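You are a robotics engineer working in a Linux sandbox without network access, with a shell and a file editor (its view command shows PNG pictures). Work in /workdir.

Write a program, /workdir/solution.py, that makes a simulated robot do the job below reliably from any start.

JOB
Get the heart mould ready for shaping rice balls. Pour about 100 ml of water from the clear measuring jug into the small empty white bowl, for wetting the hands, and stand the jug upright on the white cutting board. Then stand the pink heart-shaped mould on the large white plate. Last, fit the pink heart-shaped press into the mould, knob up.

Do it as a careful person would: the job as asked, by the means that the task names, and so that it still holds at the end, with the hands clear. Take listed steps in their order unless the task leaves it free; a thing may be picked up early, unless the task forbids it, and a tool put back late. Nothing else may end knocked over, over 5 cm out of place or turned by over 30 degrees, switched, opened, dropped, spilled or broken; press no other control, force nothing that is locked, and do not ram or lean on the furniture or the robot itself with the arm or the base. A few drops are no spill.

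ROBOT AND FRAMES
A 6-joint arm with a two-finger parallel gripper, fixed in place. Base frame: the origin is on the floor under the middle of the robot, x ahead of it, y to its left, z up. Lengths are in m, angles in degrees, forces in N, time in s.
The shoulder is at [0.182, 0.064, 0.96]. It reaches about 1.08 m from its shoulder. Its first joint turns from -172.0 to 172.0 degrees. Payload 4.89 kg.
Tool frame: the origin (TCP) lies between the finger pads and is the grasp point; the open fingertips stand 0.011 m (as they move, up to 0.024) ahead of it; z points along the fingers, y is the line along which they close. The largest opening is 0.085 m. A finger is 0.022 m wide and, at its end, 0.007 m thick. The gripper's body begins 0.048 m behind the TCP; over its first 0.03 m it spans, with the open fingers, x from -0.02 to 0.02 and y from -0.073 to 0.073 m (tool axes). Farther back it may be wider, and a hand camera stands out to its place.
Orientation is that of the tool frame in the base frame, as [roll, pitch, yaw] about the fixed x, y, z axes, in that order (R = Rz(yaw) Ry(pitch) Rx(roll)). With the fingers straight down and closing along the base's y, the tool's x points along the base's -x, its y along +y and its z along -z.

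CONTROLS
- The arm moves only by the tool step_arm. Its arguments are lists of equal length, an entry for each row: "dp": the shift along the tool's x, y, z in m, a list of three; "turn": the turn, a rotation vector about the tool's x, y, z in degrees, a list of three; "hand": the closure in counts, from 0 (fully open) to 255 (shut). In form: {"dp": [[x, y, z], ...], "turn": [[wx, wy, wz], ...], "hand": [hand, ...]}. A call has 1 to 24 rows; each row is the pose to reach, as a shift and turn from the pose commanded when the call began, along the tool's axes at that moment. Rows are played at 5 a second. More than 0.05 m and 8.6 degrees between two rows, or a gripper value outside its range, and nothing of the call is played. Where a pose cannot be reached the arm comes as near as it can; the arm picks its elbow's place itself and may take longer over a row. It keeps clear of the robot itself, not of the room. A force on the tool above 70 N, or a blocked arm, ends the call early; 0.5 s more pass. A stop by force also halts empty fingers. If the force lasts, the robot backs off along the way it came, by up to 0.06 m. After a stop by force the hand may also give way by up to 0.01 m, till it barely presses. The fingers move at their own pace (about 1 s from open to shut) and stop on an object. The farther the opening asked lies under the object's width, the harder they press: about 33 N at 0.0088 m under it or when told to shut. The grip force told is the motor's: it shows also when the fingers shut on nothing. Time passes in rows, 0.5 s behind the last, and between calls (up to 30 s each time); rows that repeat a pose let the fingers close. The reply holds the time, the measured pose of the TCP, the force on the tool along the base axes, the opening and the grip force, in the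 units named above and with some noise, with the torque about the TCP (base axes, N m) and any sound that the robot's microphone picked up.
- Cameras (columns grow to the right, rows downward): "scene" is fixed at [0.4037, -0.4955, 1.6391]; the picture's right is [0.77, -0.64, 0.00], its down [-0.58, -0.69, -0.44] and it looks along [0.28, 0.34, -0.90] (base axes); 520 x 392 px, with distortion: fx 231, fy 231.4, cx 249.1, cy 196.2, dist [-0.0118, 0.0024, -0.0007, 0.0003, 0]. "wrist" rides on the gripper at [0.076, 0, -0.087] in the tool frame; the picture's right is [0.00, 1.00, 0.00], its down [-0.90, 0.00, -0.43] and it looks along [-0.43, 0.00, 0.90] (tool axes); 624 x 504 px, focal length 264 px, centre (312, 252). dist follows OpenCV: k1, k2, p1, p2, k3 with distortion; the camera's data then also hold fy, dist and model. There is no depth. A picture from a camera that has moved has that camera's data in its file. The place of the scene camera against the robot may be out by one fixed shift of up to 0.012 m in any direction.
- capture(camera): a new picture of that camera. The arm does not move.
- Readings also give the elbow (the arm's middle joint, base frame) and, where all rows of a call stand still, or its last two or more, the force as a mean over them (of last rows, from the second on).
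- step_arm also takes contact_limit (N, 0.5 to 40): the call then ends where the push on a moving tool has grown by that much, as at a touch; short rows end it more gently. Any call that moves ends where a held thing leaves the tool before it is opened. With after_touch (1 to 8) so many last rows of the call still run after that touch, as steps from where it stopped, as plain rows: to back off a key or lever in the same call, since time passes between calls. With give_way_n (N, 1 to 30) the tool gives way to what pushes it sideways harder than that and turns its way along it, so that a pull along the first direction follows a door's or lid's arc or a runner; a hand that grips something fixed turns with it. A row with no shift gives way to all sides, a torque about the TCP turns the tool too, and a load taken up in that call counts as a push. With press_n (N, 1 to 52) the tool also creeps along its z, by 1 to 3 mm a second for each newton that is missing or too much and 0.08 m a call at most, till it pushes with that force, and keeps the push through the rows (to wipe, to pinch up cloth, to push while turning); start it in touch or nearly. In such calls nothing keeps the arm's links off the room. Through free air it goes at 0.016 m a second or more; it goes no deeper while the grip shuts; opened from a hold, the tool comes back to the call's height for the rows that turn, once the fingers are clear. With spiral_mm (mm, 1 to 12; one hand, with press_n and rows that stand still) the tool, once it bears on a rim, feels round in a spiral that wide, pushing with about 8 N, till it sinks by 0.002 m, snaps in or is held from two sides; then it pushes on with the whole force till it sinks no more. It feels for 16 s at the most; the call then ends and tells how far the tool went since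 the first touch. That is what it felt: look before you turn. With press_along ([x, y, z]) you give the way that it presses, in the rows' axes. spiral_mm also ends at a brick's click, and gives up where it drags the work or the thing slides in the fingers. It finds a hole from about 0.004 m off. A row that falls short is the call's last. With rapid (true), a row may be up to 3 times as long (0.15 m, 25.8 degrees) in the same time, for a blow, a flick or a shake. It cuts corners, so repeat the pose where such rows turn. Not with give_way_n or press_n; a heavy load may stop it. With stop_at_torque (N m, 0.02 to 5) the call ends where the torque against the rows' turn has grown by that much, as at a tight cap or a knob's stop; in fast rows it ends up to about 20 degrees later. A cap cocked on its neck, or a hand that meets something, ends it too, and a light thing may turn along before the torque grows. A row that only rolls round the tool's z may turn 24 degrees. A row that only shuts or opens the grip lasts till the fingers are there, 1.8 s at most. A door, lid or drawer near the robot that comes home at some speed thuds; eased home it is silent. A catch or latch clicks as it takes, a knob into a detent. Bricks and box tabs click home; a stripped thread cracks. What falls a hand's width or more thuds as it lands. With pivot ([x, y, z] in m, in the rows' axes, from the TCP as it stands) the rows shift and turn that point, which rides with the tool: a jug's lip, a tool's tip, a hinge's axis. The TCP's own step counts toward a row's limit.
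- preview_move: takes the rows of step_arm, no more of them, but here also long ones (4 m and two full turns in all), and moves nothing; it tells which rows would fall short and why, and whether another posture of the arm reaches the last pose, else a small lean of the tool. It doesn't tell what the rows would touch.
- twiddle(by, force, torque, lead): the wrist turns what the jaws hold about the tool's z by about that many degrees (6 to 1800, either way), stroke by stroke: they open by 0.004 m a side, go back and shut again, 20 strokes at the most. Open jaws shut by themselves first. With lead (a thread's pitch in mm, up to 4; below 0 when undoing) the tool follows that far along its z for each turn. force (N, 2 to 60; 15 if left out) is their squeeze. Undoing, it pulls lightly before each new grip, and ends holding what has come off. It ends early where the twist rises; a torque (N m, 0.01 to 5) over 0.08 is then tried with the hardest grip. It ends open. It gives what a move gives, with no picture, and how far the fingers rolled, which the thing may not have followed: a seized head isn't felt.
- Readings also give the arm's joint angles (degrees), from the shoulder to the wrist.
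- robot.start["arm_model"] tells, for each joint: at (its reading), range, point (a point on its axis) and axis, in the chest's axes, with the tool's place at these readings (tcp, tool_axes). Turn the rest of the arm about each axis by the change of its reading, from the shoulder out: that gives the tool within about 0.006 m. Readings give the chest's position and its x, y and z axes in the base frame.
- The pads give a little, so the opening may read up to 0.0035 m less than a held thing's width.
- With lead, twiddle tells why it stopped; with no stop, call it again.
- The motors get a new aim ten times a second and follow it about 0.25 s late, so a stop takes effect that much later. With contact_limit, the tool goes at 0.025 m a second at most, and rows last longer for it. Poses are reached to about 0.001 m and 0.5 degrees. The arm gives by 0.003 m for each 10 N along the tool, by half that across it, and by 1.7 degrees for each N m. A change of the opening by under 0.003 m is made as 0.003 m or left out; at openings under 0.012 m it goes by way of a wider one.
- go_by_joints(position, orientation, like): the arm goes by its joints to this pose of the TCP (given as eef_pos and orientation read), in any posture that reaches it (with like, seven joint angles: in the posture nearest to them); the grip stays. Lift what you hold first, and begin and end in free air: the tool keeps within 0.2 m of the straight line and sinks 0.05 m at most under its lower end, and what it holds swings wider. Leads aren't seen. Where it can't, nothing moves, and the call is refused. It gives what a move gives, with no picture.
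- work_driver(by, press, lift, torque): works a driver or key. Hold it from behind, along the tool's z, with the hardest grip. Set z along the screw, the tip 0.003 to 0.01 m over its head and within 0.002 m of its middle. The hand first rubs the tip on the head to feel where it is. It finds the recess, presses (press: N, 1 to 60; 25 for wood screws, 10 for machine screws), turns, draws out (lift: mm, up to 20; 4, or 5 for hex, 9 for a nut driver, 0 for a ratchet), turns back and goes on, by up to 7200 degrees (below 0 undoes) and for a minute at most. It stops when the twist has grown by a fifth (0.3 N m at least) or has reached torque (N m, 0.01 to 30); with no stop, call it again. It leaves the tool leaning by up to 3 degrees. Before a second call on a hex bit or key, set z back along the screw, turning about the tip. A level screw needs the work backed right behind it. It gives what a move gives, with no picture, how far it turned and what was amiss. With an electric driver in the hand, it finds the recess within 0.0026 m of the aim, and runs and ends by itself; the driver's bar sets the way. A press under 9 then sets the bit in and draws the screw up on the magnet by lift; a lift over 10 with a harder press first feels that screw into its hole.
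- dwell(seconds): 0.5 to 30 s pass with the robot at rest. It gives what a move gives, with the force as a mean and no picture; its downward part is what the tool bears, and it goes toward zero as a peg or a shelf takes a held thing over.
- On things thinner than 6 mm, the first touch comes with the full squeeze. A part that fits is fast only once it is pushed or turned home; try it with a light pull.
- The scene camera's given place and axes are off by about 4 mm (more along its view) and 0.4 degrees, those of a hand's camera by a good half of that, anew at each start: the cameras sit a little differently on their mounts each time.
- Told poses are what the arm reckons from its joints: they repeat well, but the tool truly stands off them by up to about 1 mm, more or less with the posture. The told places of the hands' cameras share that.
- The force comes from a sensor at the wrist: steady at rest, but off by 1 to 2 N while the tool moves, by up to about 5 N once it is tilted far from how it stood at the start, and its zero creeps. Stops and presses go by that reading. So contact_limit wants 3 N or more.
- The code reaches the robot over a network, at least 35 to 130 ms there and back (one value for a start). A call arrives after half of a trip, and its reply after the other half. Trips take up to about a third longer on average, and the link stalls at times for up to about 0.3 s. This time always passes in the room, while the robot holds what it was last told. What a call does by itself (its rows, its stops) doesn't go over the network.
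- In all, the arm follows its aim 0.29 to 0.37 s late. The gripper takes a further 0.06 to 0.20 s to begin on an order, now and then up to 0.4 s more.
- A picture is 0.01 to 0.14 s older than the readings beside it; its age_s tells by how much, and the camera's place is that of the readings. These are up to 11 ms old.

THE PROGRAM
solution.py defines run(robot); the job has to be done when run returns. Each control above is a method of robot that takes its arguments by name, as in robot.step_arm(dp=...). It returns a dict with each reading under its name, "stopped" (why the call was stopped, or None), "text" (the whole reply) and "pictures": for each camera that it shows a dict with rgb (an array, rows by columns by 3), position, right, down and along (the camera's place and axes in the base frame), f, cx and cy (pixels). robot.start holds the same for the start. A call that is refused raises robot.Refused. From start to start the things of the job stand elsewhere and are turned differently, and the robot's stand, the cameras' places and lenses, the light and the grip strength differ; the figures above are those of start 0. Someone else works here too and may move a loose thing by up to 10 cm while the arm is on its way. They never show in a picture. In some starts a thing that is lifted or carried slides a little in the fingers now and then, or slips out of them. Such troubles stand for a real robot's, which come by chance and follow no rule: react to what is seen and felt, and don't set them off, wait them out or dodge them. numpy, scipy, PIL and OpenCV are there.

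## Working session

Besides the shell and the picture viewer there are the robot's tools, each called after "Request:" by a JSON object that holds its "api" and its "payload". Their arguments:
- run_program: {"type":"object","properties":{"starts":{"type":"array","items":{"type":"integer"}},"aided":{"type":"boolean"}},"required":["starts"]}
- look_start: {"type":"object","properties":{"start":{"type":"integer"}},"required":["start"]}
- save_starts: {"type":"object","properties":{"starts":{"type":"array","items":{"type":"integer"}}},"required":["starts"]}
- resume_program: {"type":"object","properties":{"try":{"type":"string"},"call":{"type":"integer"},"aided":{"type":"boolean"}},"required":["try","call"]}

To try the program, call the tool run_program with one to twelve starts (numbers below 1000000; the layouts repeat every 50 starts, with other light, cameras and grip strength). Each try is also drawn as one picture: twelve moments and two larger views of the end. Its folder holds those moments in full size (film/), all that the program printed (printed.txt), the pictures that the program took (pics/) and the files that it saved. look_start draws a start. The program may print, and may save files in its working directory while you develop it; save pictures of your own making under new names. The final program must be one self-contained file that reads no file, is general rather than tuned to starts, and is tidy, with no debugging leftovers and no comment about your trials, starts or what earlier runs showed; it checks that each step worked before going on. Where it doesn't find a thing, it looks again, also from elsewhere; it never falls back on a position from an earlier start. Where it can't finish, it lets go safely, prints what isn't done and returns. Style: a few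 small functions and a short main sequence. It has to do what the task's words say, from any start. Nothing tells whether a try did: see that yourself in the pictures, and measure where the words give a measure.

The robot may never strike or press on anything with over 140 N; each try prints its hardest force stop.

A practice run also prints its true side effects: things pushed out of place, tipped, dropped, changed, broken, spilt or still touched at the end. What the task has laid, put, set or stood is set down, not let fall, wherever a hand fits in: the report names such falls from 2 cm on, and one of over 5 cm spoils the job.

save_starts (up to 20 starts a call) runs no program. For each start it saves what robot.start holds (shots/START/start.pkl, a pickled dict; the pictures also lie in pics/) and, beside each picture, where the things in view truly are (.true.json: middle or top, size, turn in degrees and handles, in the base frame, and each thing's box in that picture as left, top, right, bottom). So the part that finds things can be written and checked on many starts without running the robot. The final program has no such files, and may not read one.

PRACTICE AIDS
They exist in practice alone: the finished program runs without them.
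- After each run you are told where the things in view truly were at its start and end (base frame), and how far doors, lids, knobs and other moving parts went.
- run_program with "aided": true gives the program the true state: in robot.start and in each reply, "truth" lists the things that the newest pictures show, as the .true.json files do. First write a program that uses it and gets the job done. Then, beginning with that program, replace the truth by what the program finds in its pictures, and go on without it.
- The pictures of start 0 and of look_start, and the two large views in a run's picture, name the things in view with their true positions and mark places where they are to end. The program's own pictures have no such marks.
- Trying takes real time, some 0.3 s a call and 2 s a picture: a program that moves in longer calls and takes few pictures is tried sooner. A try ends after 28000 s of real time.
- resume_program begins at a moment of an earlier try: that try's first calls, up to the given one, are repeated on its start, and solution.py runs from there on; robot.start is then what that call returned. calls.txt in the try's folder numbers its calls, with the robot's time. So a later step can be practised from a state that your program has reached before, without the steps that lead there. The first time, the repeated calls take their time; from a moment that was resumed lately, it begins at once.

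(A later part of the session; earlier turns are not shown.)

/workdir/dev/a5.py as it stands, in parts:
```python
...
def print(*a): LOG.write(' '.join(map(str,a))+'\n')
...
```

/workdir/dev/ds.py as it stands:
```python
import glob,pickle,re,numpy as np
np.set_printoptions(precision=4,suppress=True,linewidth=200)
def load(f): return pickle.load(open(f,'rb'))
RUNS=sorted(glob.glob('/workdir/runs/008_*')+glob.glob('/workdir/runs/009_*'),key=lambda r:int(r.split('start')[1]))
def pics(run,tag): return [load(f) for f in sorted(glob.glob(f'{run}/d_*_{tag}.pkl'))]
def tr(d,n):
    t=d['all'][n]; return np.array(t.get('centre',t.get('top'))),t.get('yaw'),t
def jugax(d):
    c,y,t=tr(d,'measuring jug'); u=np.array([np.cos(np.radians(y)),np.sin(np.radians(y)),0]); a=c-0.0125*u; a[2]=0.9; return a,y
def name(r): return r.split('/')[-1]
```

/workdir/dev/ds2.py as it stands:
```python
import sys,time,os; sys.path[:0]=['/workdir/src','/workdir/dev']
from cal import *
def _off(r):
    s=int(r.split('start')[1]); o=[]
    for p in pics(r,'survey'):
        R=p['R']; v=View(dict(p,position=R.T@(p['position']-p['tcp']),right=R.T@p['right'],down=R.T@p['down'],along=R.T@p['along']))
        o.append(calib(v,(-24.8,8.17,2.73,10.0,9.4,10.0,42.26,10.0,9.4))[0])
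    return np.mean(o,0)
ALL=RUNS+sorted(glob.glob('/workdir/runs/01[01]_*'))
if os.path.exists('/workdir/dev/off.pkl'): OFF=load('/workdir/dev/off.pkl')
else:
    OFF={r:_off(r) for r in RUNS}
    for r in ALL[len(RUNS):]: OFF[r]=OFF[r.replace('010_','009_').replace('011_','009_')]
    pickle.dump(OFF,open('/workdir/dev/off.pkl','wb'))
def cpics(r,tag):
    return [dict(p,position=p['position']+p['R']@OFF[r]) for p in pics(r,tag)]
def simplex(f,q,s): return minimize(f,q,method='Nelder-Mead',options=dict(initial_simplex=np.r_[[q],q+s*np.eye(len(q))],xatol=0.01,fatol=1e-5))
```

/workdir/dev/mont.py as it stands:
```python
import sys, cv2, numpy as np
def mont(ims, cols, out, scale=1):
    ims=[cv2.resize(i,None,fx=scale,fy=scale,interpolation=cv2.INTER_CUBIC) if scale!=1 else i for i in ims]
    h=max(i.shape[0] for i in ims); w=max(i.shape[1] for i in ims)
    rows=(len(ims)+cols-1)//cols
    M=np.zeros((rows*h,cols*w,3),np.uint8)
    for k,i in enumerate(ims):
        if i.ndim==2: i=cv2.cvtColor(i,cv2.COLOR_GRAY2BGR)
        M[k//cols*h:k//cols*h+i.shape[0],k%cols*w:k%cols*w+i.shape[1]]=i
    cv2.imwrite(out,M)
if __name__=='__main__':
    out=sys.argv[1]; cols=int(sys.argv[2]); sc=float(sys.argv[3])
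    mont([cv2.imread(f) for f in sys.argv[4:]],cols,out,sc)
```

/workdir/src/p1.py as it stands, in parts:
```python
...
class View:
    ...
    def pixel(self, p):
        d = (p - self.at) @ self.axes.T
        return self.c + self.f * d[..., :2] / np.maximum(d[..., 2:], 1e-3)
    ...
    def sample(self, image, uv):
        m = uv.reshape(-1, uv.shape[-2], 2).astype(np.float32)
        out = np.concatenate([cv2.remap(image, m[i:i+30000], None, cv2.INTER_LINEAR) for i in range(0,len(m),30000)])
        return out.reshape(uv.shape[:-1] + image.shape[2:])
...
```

```bash
cd /workdir && cat > /tmp/v.py <<'E'
import sys; sys.path[:0]=['src','dev']
from ds2 import *
r='/workdir/runs/009_start4'
ims=[]
for t in ['survey','jug1','jug2','bowl0','tilt','board','mould2','mouldheld','pair']:
    for p in pics(r,t)[: (3 if t=='survey' else 1)]: ims.append(p['rgb'][...,::-1].copy())
mont(ims,4,'view/a.png',0.75)
E
python /tmp/v.py; cat dev/kin.py | head -60; cat dev/a5.py | head -80
```

```text
import numpy as np, pickle
from scipy.spatial.transform import Rotation as Rot
M=pickle.load(open('/workdir/shots/0/start.pkl','rb'))['arm_model']
I=[0,1,3,4,5,6]
AT=np.array(M['at'])[I]; RG=np.array(M['range'])[I]; PT=np.array(M['point'])[I]+[0,0,.96]; AX=np.array(M['axis'])[I]; AX/=np.linalg.norm(AX,axis=1)[:,None]
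def rotv(v): return Rot.from_rotvec(np.asarray(v,float), degrees=True).as_matrix()
def Rz(a): return rotv([0,0,a])
DOWN=np.diag([-1.,1,-1])
def fk(q):
    R=np.eye(3); t=np.zeros(3); ps=[]; ax=[]
    for a,p,d in zip(AX,PT,q-AT):
        ps.append(R@p+t); ax.append(R@a); Q=rotv(a*d); t=t+R@(p-Q@p); R=R@Q
    return R@(np.array(M['tcp'])+[0,0,.96])+t, R@np.array(M['tool_axes']).T, np.array(ps), np.array(ax)
def ik(q,p,R):
    q=q.copy()
    for i in range(30):
        pp,RR,ps,ax=fk(q); e=np.r_[p-pp,Rot.from_matrix(R@RR.T).as_rotvec()]
        if np.linalg.norm(e)<2e-4: return q,True
        J=np.c_[np.cross(ax,pp-ps),ax].T
        d=J.T@np.linalg.solve(J@J.T+1e-5*np.eye(6),e); d*=min(1,0.3/np.abs(d).max()); q+=np.degrees(d)
    return q,False
def go(q,p,R,n=10):
    p0,R0,_,_=fk(q); w=Rot.from_matrix(R0.T@R).as_rotvec(degrees=True)
    for k in range(1,n+1): q,ok=ik(q,p0+(p-p0)*k/n,R0@rotv(w*k/n))
    return q,ok
import pickle
LOG=open('log.txt','w',buffering=1); HIST=[]
def print(*a): LOG.write(' '.join(map(str,a))+'\n')
import numpy as np, cv2
from scipy.spatial.transform import Rotation as Rot
CAM_P = np.array([0.076, 0, -0.087]); Z=np.array([0,0,1.])
def rotv(v): return Rot.from_rotvec(np.asarray(v,float), degrees=True).as_matrix()
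def Rz(a): return rotv([0,0,a])
def down(y): return Rz(y)@np.diag([-1.,1.,-1.])
def wrap(a): return (a+180)%360-180
def az(p): return np.degrees(np.arctan2(p[1],p[0]-0.06))
def j1(p): return az(p)-np.degrees(np.arcsin(0.1333/np.hypot(p[0]-0.06,p[1])))
def fit_yaw(y,p): return j1(p)+np.clip(wrap(y-j1(p)),-173,173)
JOB=('measuring jug','small rice bowl','heart rice mould','heart rice press','board','white board','serving plate')
class Arm:
    def __init__(s, robot):
        s.robot=robot; s.hand=0; s.n=0; s.truth={}; s.yaw=0; s.note(robot.start)
    def note(s,r):
        if 'eef_pos' in r:
            s.r=r; s.p=np.array(r['eef_pos']); s.R=Rot.from_euler('xyz', r['orientation'], degrees=True).as_matrix()
            for l in r['text'].split('\n'):
                if 'reach' in l or 'sound' in l or 'hear' in l: print('  !',r['t'],l)
            if r['stopped']: print('  stopped',r['t'],r['stopped'][:70])
        for t in r.get('truth',[]) or []:
            o=s.truth.get(t['name']); k='centre' if 'centre' in t else 'top'
            if o and k in o and t['name'] in JOB and t['name'] not in s.free and np.linalg.norm(np.subtract(o[k],t[k]))>0.006: print('  MOVED',s.r['t'],t['name'],o[k],t[k],o.get('yaw'),t.get('yaw'),'tcp',s.p)
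            s.truth[t['name']]=t
        if 'eef_pos' in r: HIST.append(dict(t=r['t'],p=s.p,R=s.R,gap=r['finger_gap'],gf=r['grasp_force'],F=r['wrist_force'],stopped=r['stopped'],truth={t['name']:t for t in r['truth'] if t['name'] in JOB})); pickle.dump(HIST,open('hist.pkl','wb'))
    free=()
    def rows(s, poses, **kw):
        dp=[(s.R.T@(p-s.p)).tolist() for p,R in poses]
        tn=[Rot.from_matrix(s.R.T@R).as_rotvec(degrees=True).tolist() for p,R in poses]
        r=s.robot.step_arm(dp=dp,turn=tn,hand=[int(s.hand)]*len(poses),**kw); s.note(r); return r
    def follow(s,f,n,**kw):
        parts=int(np.ceil(n/20)); m=int(np.ceil(n/parts))+2
        v=np.minimum(np.minimum(np.arange(1,m+1),np.arange(m,0,-1)),2.0); t=np.cumsum(v)/v.sum()
        for i in range(parts):
            r=s.rows([f((i+x)/parts) for x in t],**kw)
            if r['stopped']: break
        return r
    def move(s,p,yaw=None,lean=0,step=0.048,ang=8.2,**kw):
        p=np.asarray(p,float); p0=s.p; y0=s.yaw; yaw=y0 if yaw is None else yaw
        w0=Rot.from_matrix(down(y0).T@s.R).as_rotvec(degrees=True); w1=np.array([0,lean,0])
        n=max(1,np.linalg.norm(p-p0)/step,np.hypot(yaw-y0,np.linalg.norm(w1-w0))/ang)
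        s.yaw=yaw
        return s.follow(lambda t:(p0+(p-p0)*t,down(y0+(yaw-y0)*t)@rotv(w0+(w1-w0)*t)),n,**kw)
    def grip(s,h,n=7):
        s.hand=h; return s.rows([(s.p,s.R)]*n)
    def shot(s,tag,cam='wrist'):
        r=s.robot.capture(camera=cam); s.note(r)
        d=dict(r['pictures'][cam]); d['truth']=r.get('truth'); d['tcp']=s.p; d['R']=s.R; d['all']=dict(s.truth); d['gap']=s.r['finger_gap']
        pickle.dump(d,open(f'd_{s.n:02d}_{tag}.pkl','wb')); s.n+=1
        return d
    def above(s,xy,z,yaw,tag,**kw):
        s.move(np.r_[xy[:2],z]-down(yaw)@CAM_P,yaw,**kw); return s.shot(tag)
def c(a,n):
    t=a.truth[n]; return np.array(t.get('centre',t.get('top')))
def jug(a):
    j=a.truth['measuring jug']; u=Rz(j['yaw'])[:,0]; ax=np.array(j['centre'])-0.0125*u; ax[2]=0.9
    return ax,u,j['yaw']
def inhand(a,n):
    t=a.truth[n]; print('  inhand',a.r['t'],n,(a.R.T@(c(a,n)-a.p)).round(4),'yaw',round(wrap(t['yaw']-a.yaw),1),'tilt',t['tilt'],'gap',a.r['finger_gap'],a.r['grasp_force'])

def approach(a,name,plan,hover,hand,tag):
    for k in range(5):
        g,yaw=plan(); c0=c(a,name); a.hand=hand
        a.move(g+hover*Z,yaw); a.shot(tag+'2')
        if np.linalg.norm(c(a,name)-c0)>0.005: continue
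        r=a.move(g,contact_limit=4); a.shot(tag+'3')
        if not r['stopped'] and np.linalg.norm(c(a,name)-c0)<0.005: return g
        a.move(g+hover*Z)

J,B,M,P='measuring jug','small rice bowl','heart rice mould','heart rice press'
def calib(a):
    ax,u,y=jug(a)
    for o in ([0,0,0],[0,0.1,0],[0,-0.1,0]): a.above(ax+o,1.27,0,'jug1')
    def plan():
        ax,u,y=jug(a); g=ax+0.077*u+0.104*Z; return g,fit_yaw(y+90,g)
    g=approach(a,J,plan,0.075,15,'jug'); a.free=(J,)
    a.grip(255,6); a.shot('jugshut'); a.move(g+0.09*Z,step=0.012); inhand(a,J)
```

View /workdir/view/a.png

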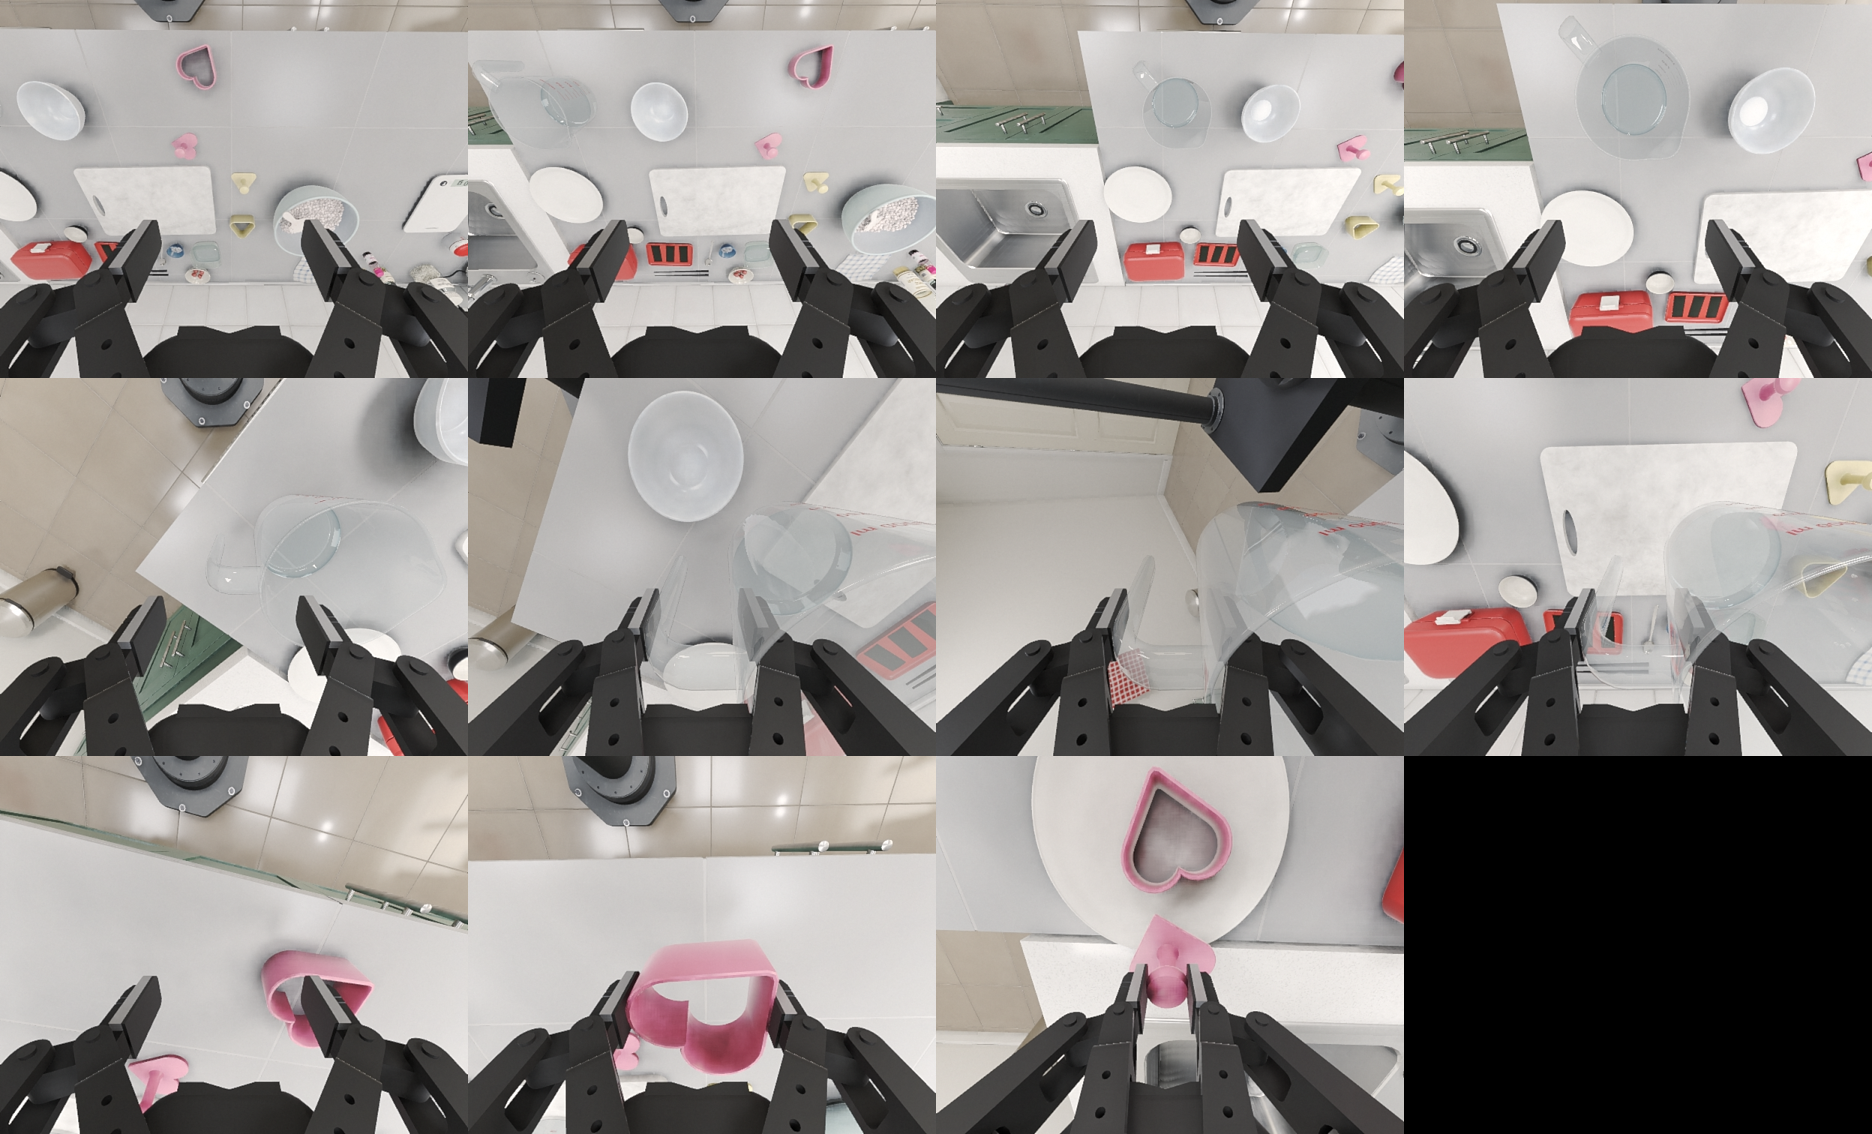

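```bash
cd /workdir && cat > /tmp/v.py <<'E'
import sys; sys.path[:0]=['src','dev']
from ds2 import *
ims=[]
for r in RUNS[:12]:
    p=cpics(r,'jug1')[0]; v=View(p); a,y=jugax(p)
    g=np.stack(np.meshgrid(np.linspace(-0.085,0.125,420),np.linspace(0.08,-0.08,320)),-1)
    P=np.dstack([g,0*g[...,0]+0.14])@rz(y).T+a
    im=v.sample(v.rgb,v.pixel(P)); m=np.median(im,(0,1)); im=np.clip((im-m)*3+140,0,255).astype(np.uint8)
    ims.append(im[...,::-1].copy())
mont(ims,4,'view/a.png')
for r in ALL:
    try: H=load(r+'/hist.pkl')
    except: continue
    for i,h in enumerate(H):
        if h['stopped'] and 'left' in h['stopped']:
            j=i
            while H[j-1]['gf']>5: j-=1
            print(name(r),'t',round(h['t']-H[j]['t'],1),'p',h['p'],'grip at',H[j]['p'],'gap',H[j]['gap'])
E
python /tmp/v.py
```

```text
009_start9 t 4.7 p [0.5564 0.5002 1.0459] grip at [0.5558 0.4998 0.9609] gap 0.0269
009_start11 t 6.3 p [0.5639 0.4094 1.0456] grip at [0.564  0.4088 0.9613] gap 0.0268
009_start55 t 1.9 p [ 0.3924 -0.3141  1.0674] grip at [ 0.3926 -0.3145  1.0049] gap 0.0508
010_start14 t 8.0 p [0.5369 0.4132 1.0458] grip at [0.5348 0.43   0.9617] gap 0.0268
010_start9 t 13.5 p [0.5561 0.44   1.0467] grip at [0.5557 0.5002 0.961 ] gap 0.0269
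011_start14 t 14.8 p [0.6336 0.3847 1.0264] grip at [0.6089 0.4462 0.9521] gap 0.0264
011_start55 t 21.3 p [0.566  0.3684 1.0266] grip at [0.5231 0.4738 0.9513] gap 0.0264
011_start57 t 19.0 p [0.655  0.0848 1.0267] grip at [0.5769 0.2783 0.9518] gap 0.0264
```

View /workdir/view/a.png

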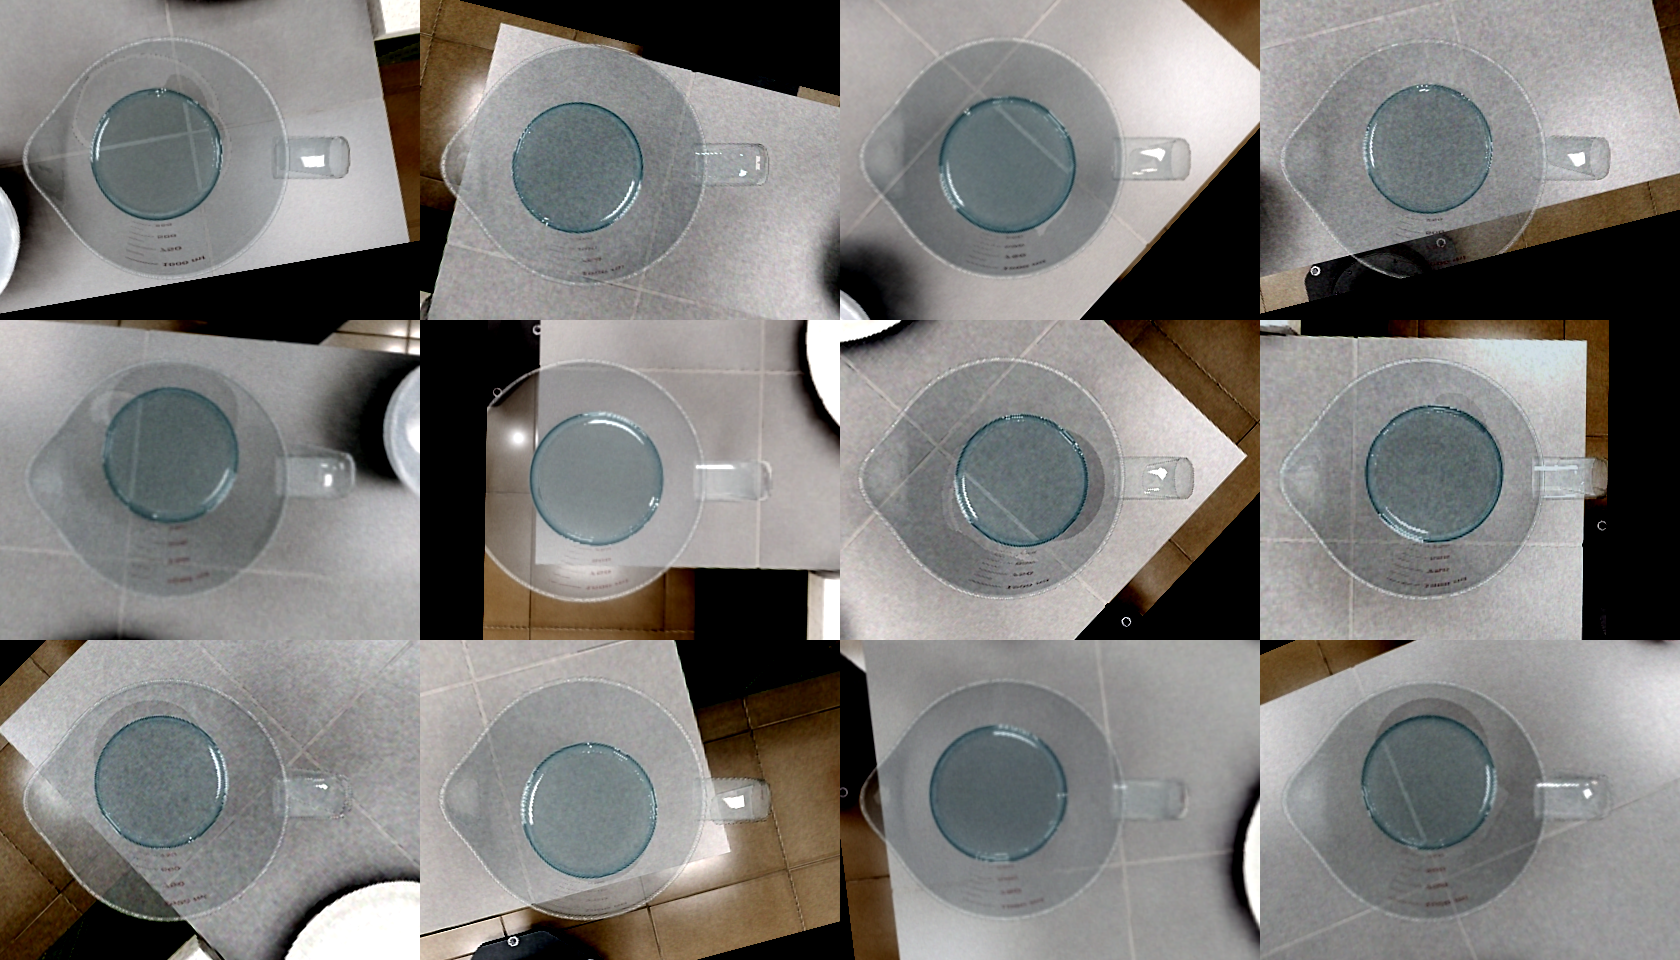

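```bash
cd /workdir && cat > src/see.py <<'E'
import cv2
import numpy as np
from scipy.spatial.transform import Rotation

X, Y, Z = np.eye(3)
COUNTER = 0.900                       # height of the worktop
AREA = np.array([0.63, 0.03]), np.array([0.30, 0.58])   # its middle and half size, within reach
BOWL_RIM = 0.0592, 0.0595             # radius, height
BOWL_INSIDE = [0.004, 0.006, 0.0214, 0.035, 0.06], [0.0, 0.0226, 0.0409, 0.0477, 0.057]  # heights, radii
PLATE_RIM = 0.0998, 0.020
PLATE_FLOOR = 0.006
BOARD = 0.175, 0.117, 0.011           # half length, half width, height
JUG_RIM = 0.0578, 0.1445
JUG_WATER_RADIUS = 0.0497
MOULD_HEIGHT = 0.036
KNOB = 0.013, 0.050                   # radius, height of its middle


# ---------------------------------------------------------------- geometry

def turn(vector):
    return Rotation.from_rotvec(np.asarray(vector, float), degrees=True).as_matrix()


def turn_of(matrix):
    return Rotation.from_matrix(matrix).as_rotvec(degrees=True)


def rz(angle):
    return turn(np.multiply.outer(angle, Z))


def wrap(angle):
    return (angle + 180) % 360 - 180


def heading(v):
    return np.degrees(np.arctan2(v[1], v[0]))


def apart(a, b):
    return np.linalg.norm((np.asarray(a) - b)[..., :2], axis=-1)


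def unit(v):
    return v / (np.linalg.norm(v, axis=-1, keepdims=True) + 1e-12)


def on_counter(xy):
    return xy[..., :2] @ np.eye(2, 3) + COUNTER * Z


def placed(points, R, t):
    """A model's points at each of many poses."""
    return points @ R.swapaxes(-1, -2) + t[..., None, :]


def search(score, guess, reach, tries=1500, rounds=30):
    """The best row of parameters and its score: a wide scatter, then breeding from the best."""
    rng = np.random.default_rng(0)
    guess, reach = np.asarray(guess, float), np.asarray(reach, float)
    rows = guess + reach * rng.uniform(-1, 1, (tries, len(guess)))
    scores = np.concatenate([score(part) for part in np.array_split(rows, 1 + tries // 3000)])
    step = reach / tries ** (1 / len(guess))
    for k in range(rounds):
        best = np.argsort(-scores)[:30]
        a, b, c = rows[rng.choice(best, (3, 150))]
        new = a + rng.uniform(-0.3, 0.7, (150, 1)).clip(0) * (b - c) + 0.85 ** k * step * rng.normal(size=a.shape)
        new = new.clip(guess - reach, guess + reach)
        rows, scores = np.r_[rows[best], new], np.r_[scores[best], score(new)]
    return rows[scores.argmax()], scores.max()


# ---------------------------------------------------------------- pictures

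def blur(image, sigma):
    return cv2.GaussianBlur(image.astype(np.float32), (0, 0), sigma)


class View:
    """A wrist picture, its camera, and the image channels that the models are matched with."""

    def __init__(self, picture, shift):
        self.at = np.array(picture['position']) + shift
        self.axes = np.array([picture['right'], picture['down'], picture['along']])
        self.f, self.centre = picture['f'], np.array([picture['cx'], picture['cy']]) - 0.5
        rgb = picture['rgb'].astype(np.float32)
        half = len(rgb) // 2
        fingers = blur(rgb.max(2), 1) < 0.5 * np.median(rgb[:half])
        fingers[:half + 12] = False
        fingers[len(rgb) * 4 // 5:] = True
        self.free = 1 - cv2.dilate(fingers.astype(np.float32), np.ones((7, 7)))
        r, g, b = np.log(rgb + 10).transpose(2, 0, 1)
        self.light = np.log(rgb.mean(2) + 10)
        self.teal = (g + b) / 2 - r
        self.dark_line = blur(r, 2.5) - blur(r, 0.7)
        self.red_ink = blur(blur(self.teal, 6) - self.teal, 1.5)
        r, g, b = (rgb / np.median(rgb[:half], (0, 1))).transpose(2, 0, 1)
        self.pink = blur(np.minimum((r + b) / 2 - g, 4 * (b - g) + 0.04).clip(0), 0.7)
        self.yellow = blur(np.minimum(r, g) - b, 1)
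        dy, dx = np.gradient(blur(rgb, 1), axis=(0, 1))
        xx, yy, xy = (blur((p * q).sum(2), 1) for p, q in ((dx, dx), (dy, dy), (dx, dy)))
        weight = self.free / (xx + yy + 3 * np.median((xx + yy)[:half]) + 1e-6)
        self.edges = np.dstack([(xx - yy) * weight, 2 * xy * weight])

    def pixel(self, points):
        d = (points - self.at) @ self.axes.T
        return self.centre + self.f * d[..., :2] / np.maximum(d[..., 2:], 1e-3)

    def point(self, pixel, z):
        ray = (pixel - self.centre) / self.f @ self.axes[:2] + self.axes[2]
        return self.at + ray * (z - self.at[2]) / ray[..., 2:]

    def sample(self, image, points):
        pixels = self.pixel(points).astype(np.float32)
        return cv2.remap(image, pixels, None, cv2.INTER_LINEAR)

    def along(self, curves):
        """How well the picture's edges run along each piece of the curves, -1 to 1."""
        step = np.diff(self.pixel(curves), axis=-2) @ [1, 1j]
        across = -(step / (abs(step) + 1e-9)) ** 2
        edge = self.sample(self.edges, (curves[:, 1:] + curves[:, :-1]) / 2)
        return edge[..., 0] * across.real + edge[..., 1] * across.imag

    def rise(self, image, points, inward, width):
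        """The image's step across an outline, from `width` pixels outside to as far inside."""
        shift = self.pixel(points + 1e-4 * inward) - self.pixel(points)
        reach = inward * 1e-4 * width / np.linalg.norm(shift, axis=-1, keepdims=True).clip(1e-3)
        return self.sample(image, points + reach) - self.sample(image, points - reach)

    def seen(self, points):
        return self.sample(self.free, points)


def over_views(views, points, measure):
    """The mean of a measure over those of the points that the views show."""
    seen = [v.seen(points) for v in views]
    total = sum((measure(v) * s).mean(-1) for v, s in zip(views, seen))
    return total / np.maximum(sum(s.mean(-1) for s in seen), 0.7)


# ---------------------------------------------------------------- camera mount

def pad_edges():
    """Points on the edges of the open finger pads (tool frame), and the way to their brighter side."""
    edges = [((9.4, 45, 10), (9.4, 50.4, 10), Z), ((9.4, 42.26, 10), (-10, 42.26, 10), Z),
             ((-10, 42.26, 10), (-10, 42.26, -24.8), -X), ((9.4, 45, 10), (9.4, 45, -24.8), Y),
             ((9.4, 50.4, -5), (9.4, 50.4, -24.8), -Y), ((9.4, 45, -24.8), (9.4, 50.4, -24.8), Z)]
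    points = np.concatenate([np.linspace(a, b, 12)[1:-1] for a, b, _ in edges]) / 1000
    bright = np.repeat([way for _, _, way in edges], 10, axis=0)
    return np.r_[points, points * [1, -1, 1]], np.r_[bright, bright * [1, -1, 1]]


def mount_error(view, R, p):
    """How far the camera sits from its told place (tool frame), from where it sees the open pads."""
    points, bright = pad_edges()
    error = np.zeros(3)
    for width, reach in ((1.5, 0.010), (0.8, 0.002)):
        image = blur(view.light, width)
        error, _ = search(lambda c: np.tanh(2 * view.rise(
            image, (points - c[:, None]) @ R.T + p, bright @ R.T, width)).mean(-1), error, [reach] * 3, 6000)
    return error


# ---------------------------------------------------------------- dishes and board

RING = rz(np.linspace(0, 360, 49))[:, :, 0]


def find_rim(views, rim, near=AREA[0], reach=AREA[1]):
    """The foot of a round dish with this rim, or None."""
    def score(c):
        ring = on_counter(c)[:, None] + rim[0] * RING + rim[1] * Z
        return over_views(views, ring[:, 1:], lambda v: v.along(ring))
    xy, fit = search(score, near[:2], reach, int(500 + 2e5 * np.prod(reach)))
    note('rim', rim[0], xy, fit)
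    return on_counter(xy) if fit > 0.6 else None


def find_board(views, near=AREA[0], reach=AREA[1]):
    """The middle of the cutting board's top, or None."""
    s = np.linspace(-0.85, 0.85, 10)[:, None]
    inward = np.repeat([X, -X, Y, -Y], 10, axis=0)
    outline = (np.r_[s * Y, s * Y, s * X, s * X] - inward) * BOARD + BOARD[2] * Z

    def score(c, width):
        points, normals = placed(outline, rz(c[:, 2]), on_counter(c)), inward @ rz(-c[:, 2])
        return over_views(views, points, lambda v: np.tanh(12 * v.rise(v.light, points, normals, width)))
    pose, _ = search(lambda c: score(c, 8), [*near[:2], 90], [*reach, 100], int(3000 + 3e5 * np.prod(reach)))
    pose, fit = search(lambda c: score(c, 2), pose, [0.015, 0.015, 6])
    note('board', pose, fit)
    return on_counter(pose) + BOARD[2] * Z if fit > 0.5 else None


# ---------------------------------------------------------------- jug and water

def jug_model():
    """Rim with spout, outline of the handle (along +x) and the rows of red graduation."""
    angle = np.linspace(-180, 180, 73)
    spout = np.exp(-((180 - abs(angle)) / 21) ** 2)[:, None]
    rim = rz(angle)[:, :, 0] * (JUG_RIM[0] + 0.0115 * spout) + (JUG_RIM[1] - 0.004 * spout) * Z
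    corners = np.array([[0.061, 0.0105, 0.135], [0.093, 0.0105, 0.131], [0.093, -0.0105, 0.131], [0.061, -0.0105, 0.135]])
    handle = np.concatenate([np.linspace(a, b, 7)[:-1] for a, b in zip(corners, corners[1:])])
    rows = [(0.1235, -68, 10), (0.097, -78, 6), (0.069, -78, 6), (0.038, -78, 6)]
    ink = np.concatenate([rz(np.linspace(-89, end, n))[:, :, 0] * (0.0495 + 0.062 * z) + z * Z for z, end, n in rows])
    return rim, handle, ink


JUG_OUTLINE, JUG_HANDLE, JUG_INK = jug_model()


def water_disc(views, feet, level, width):
    ring = feet[:, None] + JUG_WATER_RADIUS * RING + np.multiply.outer(level, Z)[..., None, :]
    return over_views(views, ring, lambda v: np.tanh(20 * v.rise(v.teal, ring, -RING, width)))


def spot_jug(views, bowl):
    """Roughly where the jug stands, by the tint of its water, or None."""
    def score(c):
        feet = on_counter(c)
        ring = feet[:, None] + JUG_RIM[0] * RING + JUG_RIM[1] * Z
        rim = over_views(views, ring[:, 1:], lambda v: v.along(ring))
        return (water_disc(views, feet, 0.025, 4) + rim) / 2 - (apart(feet, bowl) < 0.1)
    xy, fit = search(score, *AREA, 30000)
    note('spot', xy, fit)
    return on_counter(xy) if fit > 0.35 else None


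def find_jug(views, near, reach=0.02):
    """The jug's foot and the heading of its handle, or None."""
    def score(c):
        R, feet = rz(c[:, 2]), on_counter(c)
        rim, handle, ink = (placed(part, R, feet) for part in (JUG_OUTLINE, JUG_HANDLE, JUG_INK))
        return (0.6 * over_views(views, rim[:, 1:], lambda v: v.along(rim))
                + 0.2 * over_views(views, handle[:, 1:], lambda v: v.along(handle))
                + 0.2 * over_views(views, ink, lambda v: np.tanh(50 * v.sample(v.red_ink, ink))))
    pose, fit = search(score, [*near[:2], 0], [reach, reach, 190], 20000)
    note('jug', pose, fit)
    return (on_counter(pose), wrap(pose[2])) if fit > 0.3 else None
E
cat > dev/t.py <<'E'
import sys,time; sys.path[:0]=['/workdir/src','/workdir/dev']
import importlib, os
from ds import *
from mont import mont
import see as S
from see import *
ALL=RUNS+sorted(glob.glob('/workdir/runs/01[01]_*'))
OFF=load('/workdir/dev/off.pkl')
LOGS=[]
def note(*a): LOGS.append(a)
S.note=note
def views(r,tag): return [(View(p,p['R']@OFF[r]),p) for p in pics(r,tag)]
E
cat > /tmp/t1.py <<'E'
import sys; sys.path[:0]=['dev']
from t import *
for r in RUNS[int(sys.argv[1])::2]:
    P=pics(r,'survey'); t0=time.time()
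    e=np.array([mount_error(View(p,0),p['R'],p['tcp']) for p in P]); t1=time.time()
    V=[v for v,p in views(r,'survey')]; p=P[-1]; LOGS.clear()
    b=find_rim(V,BOWL_RIM); pl=find_rim(V,PLATE_RIM); t2=time.time(); bo=find_board(V); t3=time.time(); j=spot_jug(V,b); t4=time.time()
    a,y=jugax(p)
    v1=views(r,'jug1')[0][0]; find_jug([v1],a+[0.004,-0.003,0]); t5=time.time()
    L=LOGS
    print(name(r),'mount',(e.mean(0)-OFF[r]).round(4)*1e3,e.std(0).max().round(4),'| bowl',((L[0][2]-tr(p,'small rice bowl')[0][:2])*1e3).round(),round(L[0][3],2),'plate',((L[1][2]-tr(p,'serving plate')[0][:2])*1e3).round(),round(L[1][3],2),'board',((L[2][1][:2]-tr(p,'board')[0][:2])*1e3).round(),round(L[2][2],2),'spot',((L[3][1]-a[:2])*1e3).round(),round(L[3][2],2),'jug',((L[4][1][:2]-a[:2])*1e3).round(1),round(wrap(L[4][1][2]-y),1),round(L[4][2],2),np.diff([t0,t1,t2,t3,t4,t5]).round(1))
E
export OMP_NUM_THREADS=1; python /tmp/t1.py 0 > /tmp/o0 2>&1 & python /tmp/t1.py 1 > /tmp/o1 2>&1; wait; cat /tmp/o0 /tmp/o1
```

```text
008_start2 mount [-0.  0.  0.] 0.0003 | bowl [ 1. -0.] 0.97 plate [ 2. -2.] 0.98 board [-15.  17.] 0.67 spot [2. 1.] 0.4 jug [0.8 1.1] 0.1 0.71 [1.5 1.5 1.4 1.5 0.4]
009_start4 mount [-0.  -0.   0.1] 0.0002 | bowl [ 1. -3.] 0.95 plate [ 3. -2.] 0.94 board [-15.  13.] 0.65 spot [ 2. -1.] 0.49 jug [1.9 1. ] 0.2 0.71 [1.5 1.5 1.3 1.4 0.4]
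009_start6 mount [-0. -0. -0.] 0.0002 | bowl [-2.  2.] 0.91 plate [-6.  0.] 0.98 board [-18.  16.] 0.59 spot [-3. -0.] 0.42 jug [-0.9 -0. ] -0.5 0.63 [1.3 1.5 1.4 1.4 0.4]
009_start8 mount [-0.1 -0.   0. ] 0.0002 | bowl [ 1. -1.] 0.93 plate [ 1. -2.] 0.92 board [-11.  14.] 0.64 spot [3. 0.] 0.43 jug [2.1 1.2] 0.5 0.59 [1.3 1.5 1.4 1.4 0.3]
009_start10 mount [-0.  0. -0.] 0.0002 | bowl [1. 0.] 0.91 plate [-2. -2.] 0.9 board [-15.  16.] 0.65 spot [-2. -1.] 0.56 jug [-1.2 -0.8] 0.4 0.55 [1.3 1.5 1.4 1.5 0.4]
009_start13 mount [-0. -0.  0.] 0.0002 | bowl [-2. -0.] 0.95 plate [-4. -1.] 0.98 board [-18.  14.] 0.61 spot [-5.  0.] 0.44 jug [-2.8  0.6] -1.0 0.64 [1.3 1.5 1.4 1.5 0.4]
009_start18 mount [-0.  0. -0.] 0.0002 | bowl [2. 1.] 0.96 plate [3. 4.] 0.9 board [-13.  18.] 0.65 spot [ 3. -1.] 0.42 jug [ 2.8 -0.6] 0.6 0.66 [1.3 1.5 1.4 1.5 0.4]
009_start55 mount [-0.   0.   0.1] 0.0002 | bowl [-1.  0.] 0.94 plate [-1.  0.] 0.97 board [-17.  17.] 0.66 spot [0. 2.] 0.46 jug [0.3 1.8] 0.2 0.6 [1.3 1.5 1.4 1.4 0.4]
008_start3 mount [-0.1  0.   0.1] 0.0003 | bowl [ 3. -0.] 0.91 plate [ 4. -2.] 0.97 board [-13.  16.] 0.64 spot [ 4. -3.] 0.48 jug [ 2.9 -1.3] 0.6 0.5 [1.4 1.5 1.4 1.5 0.4]
008_start5 mount [-0.   0.   0.1] 0.0002 | bowl [1. 0.] 0.92 plate [1. 0.] 0.97 board [-14.  17.] 0.68 spot [1. 3.] 0.37 jug [0.3 2.3] 0.5 0.52 [1.4 1.5 1.3 1.4 0.4]
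008_start7 mount [-0. -0.  0.] 0.0001 | bowl [-0. -1.] 0.96 plate [ 0. -3.] 0.98 board [-16.  12.] 0.56 spot [-2. -7.] 0.44 jug [-2.  -0.9] 0.3 0.56 [1.3 1.6 1.5 1.5 0.4]
009_start9 mount [-0.1  0.   0.1] 0.0001 | bowl [ 1. -0.] 0.6 plate [ 2. -3.] 0.87 board [  19. -472.] 0.33 spot [422. 121.] 0.38 jug [ 2.7 -0.3] 0.8 0.55 [1.3 1.5 1.4 1.5 0.4]
009_start11 mount [-0.  -0.   0.1] 0.0002 | bowl [-0.  2.] 0.95 plate [0. 0.] 0.96 board [-14.  18.] 0.65 spot [1. 4.] 0.47 jug [0.6 2.3] 1.3 0.53 [1.4 1.5 1.4 1.5 0.4]
009_start14 mount [-0.1  0.   0. ] 0.0001 | bowl [2. 1.] 0.96 plate [ 1. -3.] 0.96 board [-12.  15.] 0.67 spot [-1. -2.] 0.41 jug [-0.3 -1.3] -0.5 0.64 [1.3 1.5 1.4 1.5 0.3]
009_start24 mount [-0.  0.  0.] 0.0002 | bowl [ 2. -0.] 0.93 plate [ 2. -2.] 0.94 board [-10.  15.] 0.64 spot [1. 1.] 0.31 jug [-0.6  1.9] 0.0 0.49 [1.3 1.5 1.4 1.5 0.4]
009_start57 mount [-0.  -0.   0.1] 0.0002 | bowl [-1. -0.] 0.93 plate [-1. -1.] 0.97 board [-18.  15.] 0.65 spot [-2. -3.] 0.39 jug [-2.9 -0.3] -0.2 0.45 [1.4 1.6 1.5 1.6 0.3]
```

```bash
cd /workdir && cat > /tmp/t2.py <<'E'
import sys; sys.path[:0]=['dev']
from t import *
for r in RUNS:
    v,p=views(r,'jug1')[0]; a,y=jugax(p); f,yy=find_jug([v],a); print(name(r),round(y),(rz(-y)@(f-a)*1e3).round(1),((f-a)*1e3).round(1), tr(p,'board')[2]['size'])
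ims=[p['rgb'][...,::-1].copy() for r in ('009_start9','009_start24') for p in pics('runs/'+r,'survey')]
mont(ims,3,'view/a.png')
E
python /tmp/t2.py
```

```text
008_start2 -100 [-1.2  0.6  0. ] [0.8 1.1 0. ] [0.35, 0.234]
008_start3 104 [-2.  -2.5  0. ] [ 2.9 -1.3  0. ] [0.35, 0.234]
009_start4 -138 [-2.1  0.5  0. ] [1.9 1.  0. ] [0.35, 0.234]
008_start5 -104 [-2.3 -0.3  0. ] [0.3 2.3 0. ] [0.35, 0.234]
009_start6 95 [-0.   0.9  0. ] [-0.9 -0.1  0. ] [0.35, 0.234]
008_start7 1 [-2.  -0.9  0. ] [-2. -1.  0.] [0.35, 0.234]
009_start8 -137 [-2.4  0.6  0. ] [2.2 1.2 0. ] [0.35, 0.234]
009_start9 -179 [-2.7  0.3  0. ] [ 2.7 -0.3  0. ] [0.35, 0.234]
009_start10 45 [-1.4  0.3  0. ] [-1.2 -0.7  0. ] [0.35, 0.234]
009_start11 -105 [-2.3 -0.1  0. ] [0.6 2.3 0. ] [0.35, 0.234]
009_start13 -7 [-2.9  0.3  0. ] [-2.8  0.6  0. ] [0.35, 0.234]
009_start14 67 [-1.3 -0.2  0. ] [-0.3 -1.3  0. ] [0.35, 0.234]
009_start18 138 [-2.5 -1.4  0. ] [ 2.8 -0.6  0. ] [0.35, 0.234]
009_start24 -54 [-1.8  0.6  0. ] [-0.6  1.9  0. ] [0.35, 0.234]
009_start55 -104 [-1.7 -0.2  0. ] [0.3 1.7 0. ] [0.35, 0.234]
009_start57 1 [-2.9 -0.2  0. ] [-2.9 -0.3  0. ] [0.35, 0.234]
```

View /workdir/view/a.png

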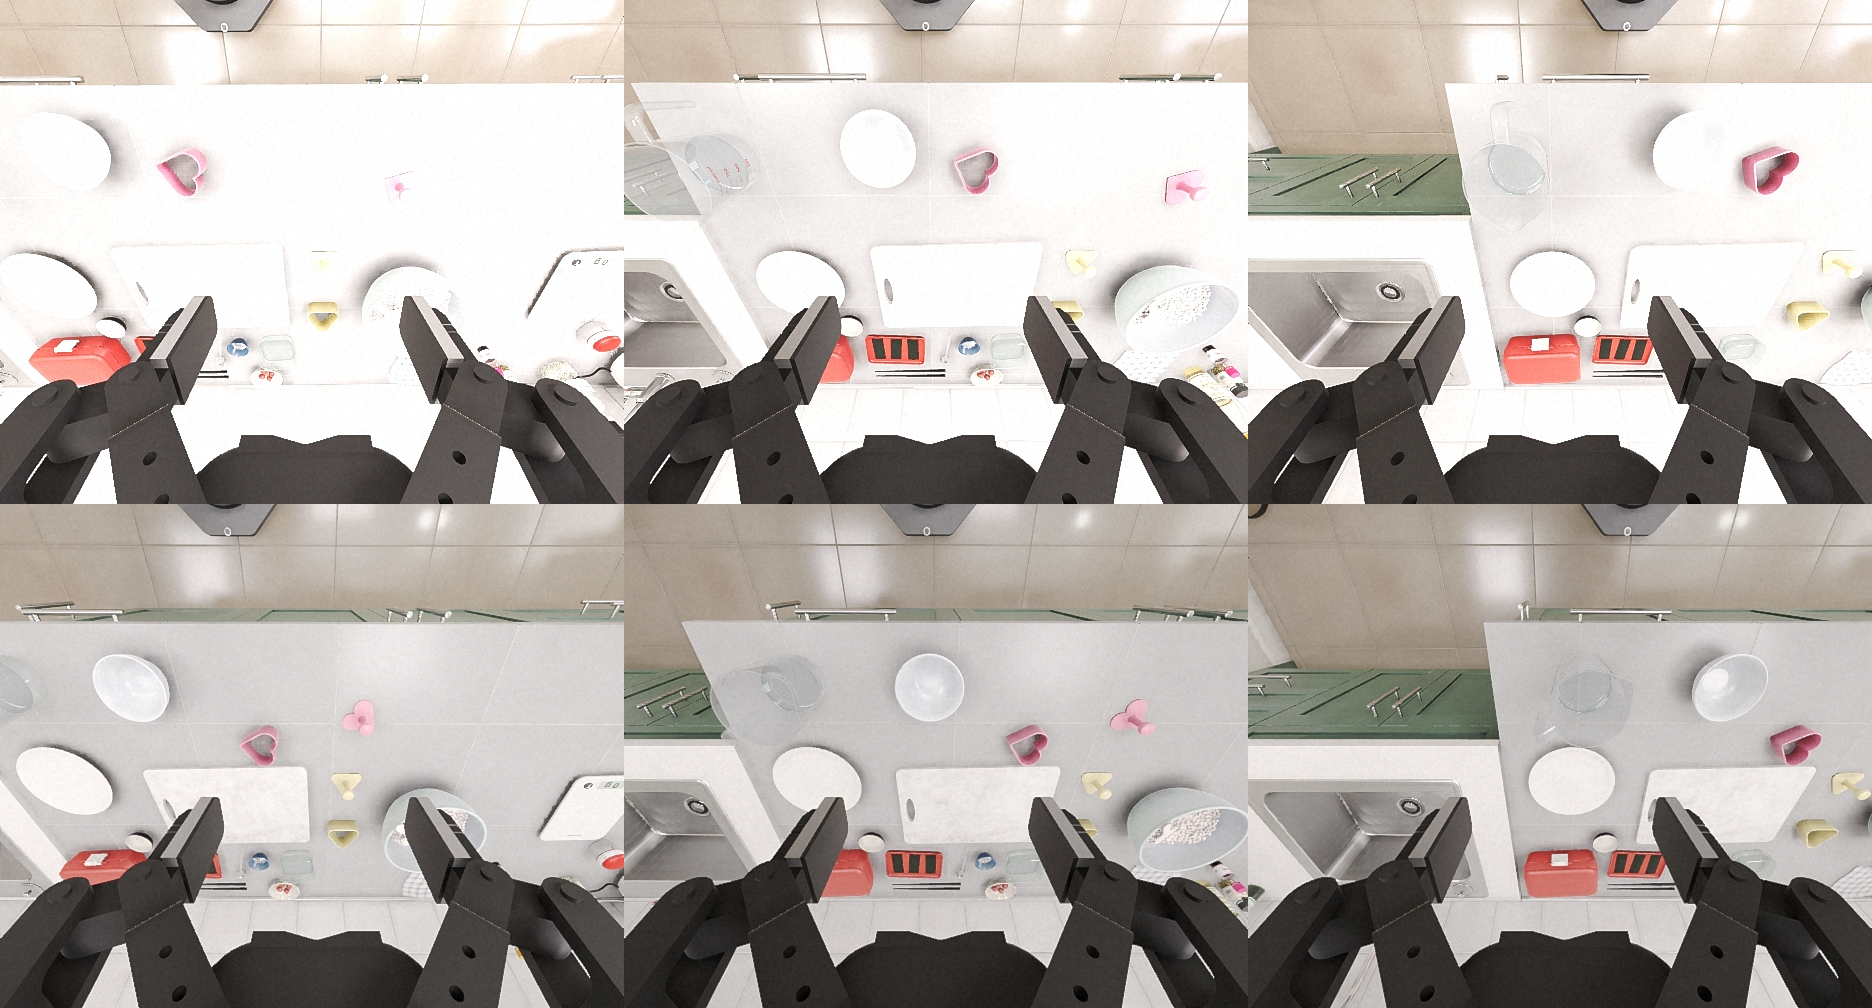

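```bash
cd /workdir && cat > /tmp/v.py <<'E'
import sys; sys.path[:0]=['dev']
from t import *
r='/workdir/runs/009_start9'
ims=[]
for t in ['jug1','jug2','bowl0','tilt','bowl65','bowl68','board','mould1','mould2','plate','press1','press2']:
    for p in pics(r,t)[:1]: ims.append(p['rgb'][...,::-1].copy())
mont(ims,4,'view/a.png',0.75)
for s in range(30):
    d=load(f'shots/{s}/start.pkl')['pictures']; print(s,[ (round((d[c]['rgb'].min(2)>=250).mean(),2),int(np.median(d[c]['rgb'][:250]))) for c in('wrist','scene')],end='; ')
for r in RUNS: print(name(r),[int(np.median(p['rgb'][100:250])) for t in('survey','jug1','bowl0','mould1','press1') for p in pics(r,t)])
E
python /tmp/v.py
```

```text
0 [(np.float64(0.0), 165), (np.float64(0.0), 208)]; 1 [(np.float64(0.06), 206), (np.float64(0.0), 192)]; 2 [(np.float64(0.0), 186), (np.float64(0.0), 190)]; 3 [(np.float64(0.0), 199), (np.float64(0.0), 159)]; 4 [(np.float64(0.0), 191), (np.float64(0.0), 194)]; 5 [(np.float64(0.0), 180), (np.float64(0.09), 229)]; 6 [(np.float64(0.0), 167), (np.float64(0.0), 200)]; 7 [(np.float64(0.0), 196), (np.float64(0.31), 249)]; 8 [(np.float64(0.13), 230), (np.float64(0.0), 182)]; 9 [(np.float64(0.28), 234), (np.float64(0.0), 209)]; 10 [(np.float64(0.0), 192), (np.float64(0.0), 177)]; 11 [(np.float64(0.0), 182), (np.float64(0.0), 194)]; 12 [(np.float64(0.0), 175), (np.float64(0.0), 193)]; 13 [(np.float64(0.0), 179), (np.float64(0.0), 164)]; 14 [(np.float64(0.0), 185), (np.float64(0.0), 206)]; 15 [(np.float64(0.01), 189), (np.float64(0.02), 220)]; 16 [(np.float64(0.0), 199), (np.float64(0.0), 199)]; 17 [(np.float64(0.0), 168), (np.float64(0.02), 224)]; 18 [(np.float64(0.03), 221), (np.float64(0.0), 188)]; 19 [(np.float64(0.07), 190), (np.float64(0.0), 206)]; 20 [(np.float64(0.05), 215), (np.float64(0.03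), 220)]; 21 [(np.float64(0.07), 189), (np.float64(0.02), 216)]; 22 [(np.float64(0.0), 154), (np.float64(0.0), 209)]; 23 [(np.float64(0.0), 154), (np.float64(0.14), 234)]; 24 [(np.float64(0.0), 171), (np.float64(0.0), 190)]; 25 [(np.float64(0.0), 182), (np.float64(0.06), 229)]; 26 [(np.float64(0.32), 241), (np.float64(0.0), 200)]; 27 [(np.float64(0.0), 213), (np.float64(0.0), 207)]; 28 [(np.float64(0.0), 149), (np.float64(0.0), 203)]; 29 [(np.float64(0.0), 187), (np.float64(0.0), 194)]; 008_start2 [211, 201, 198, 182, 195, 207, 206]
008_start3 [218, 221, 202, 196, 207, 202, 198]
009_start4 [188, 197, 200, 198, 183, 191, 188]
008_start5 [204, 199, 190, 183, 195, 208, 198]
009_start6 [192, 191, 191, 170, 195, 199, 206]
008_start7 [228, 216, 229, 180, 201, 216, 225]
009_start8 [232, 225, 218, 197, 242, 248, 236]
009_start9 [254, 247, 240, 230, 226, 248, 240]
009_start10 [193, 204, 185, 164, 202, 190, 187]
009_start11 [201, 178, 180, 178, 178, 181, 190]
009_start13 [185, 197, 178, 188, 194, 183, 189]
009_start14 [217, 204, 194, 189, 197, 224, 194]
009_start18 [213, 214, 203, 197, 197, 207, 207]
009_start24 [212, 199, 187, 193, 213, 201, 203]
009_start55 [196, 207, 188, 172, 209, 187, 183]
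009_start57 [188, 196, 176, 182, 180, 222, 197]
```

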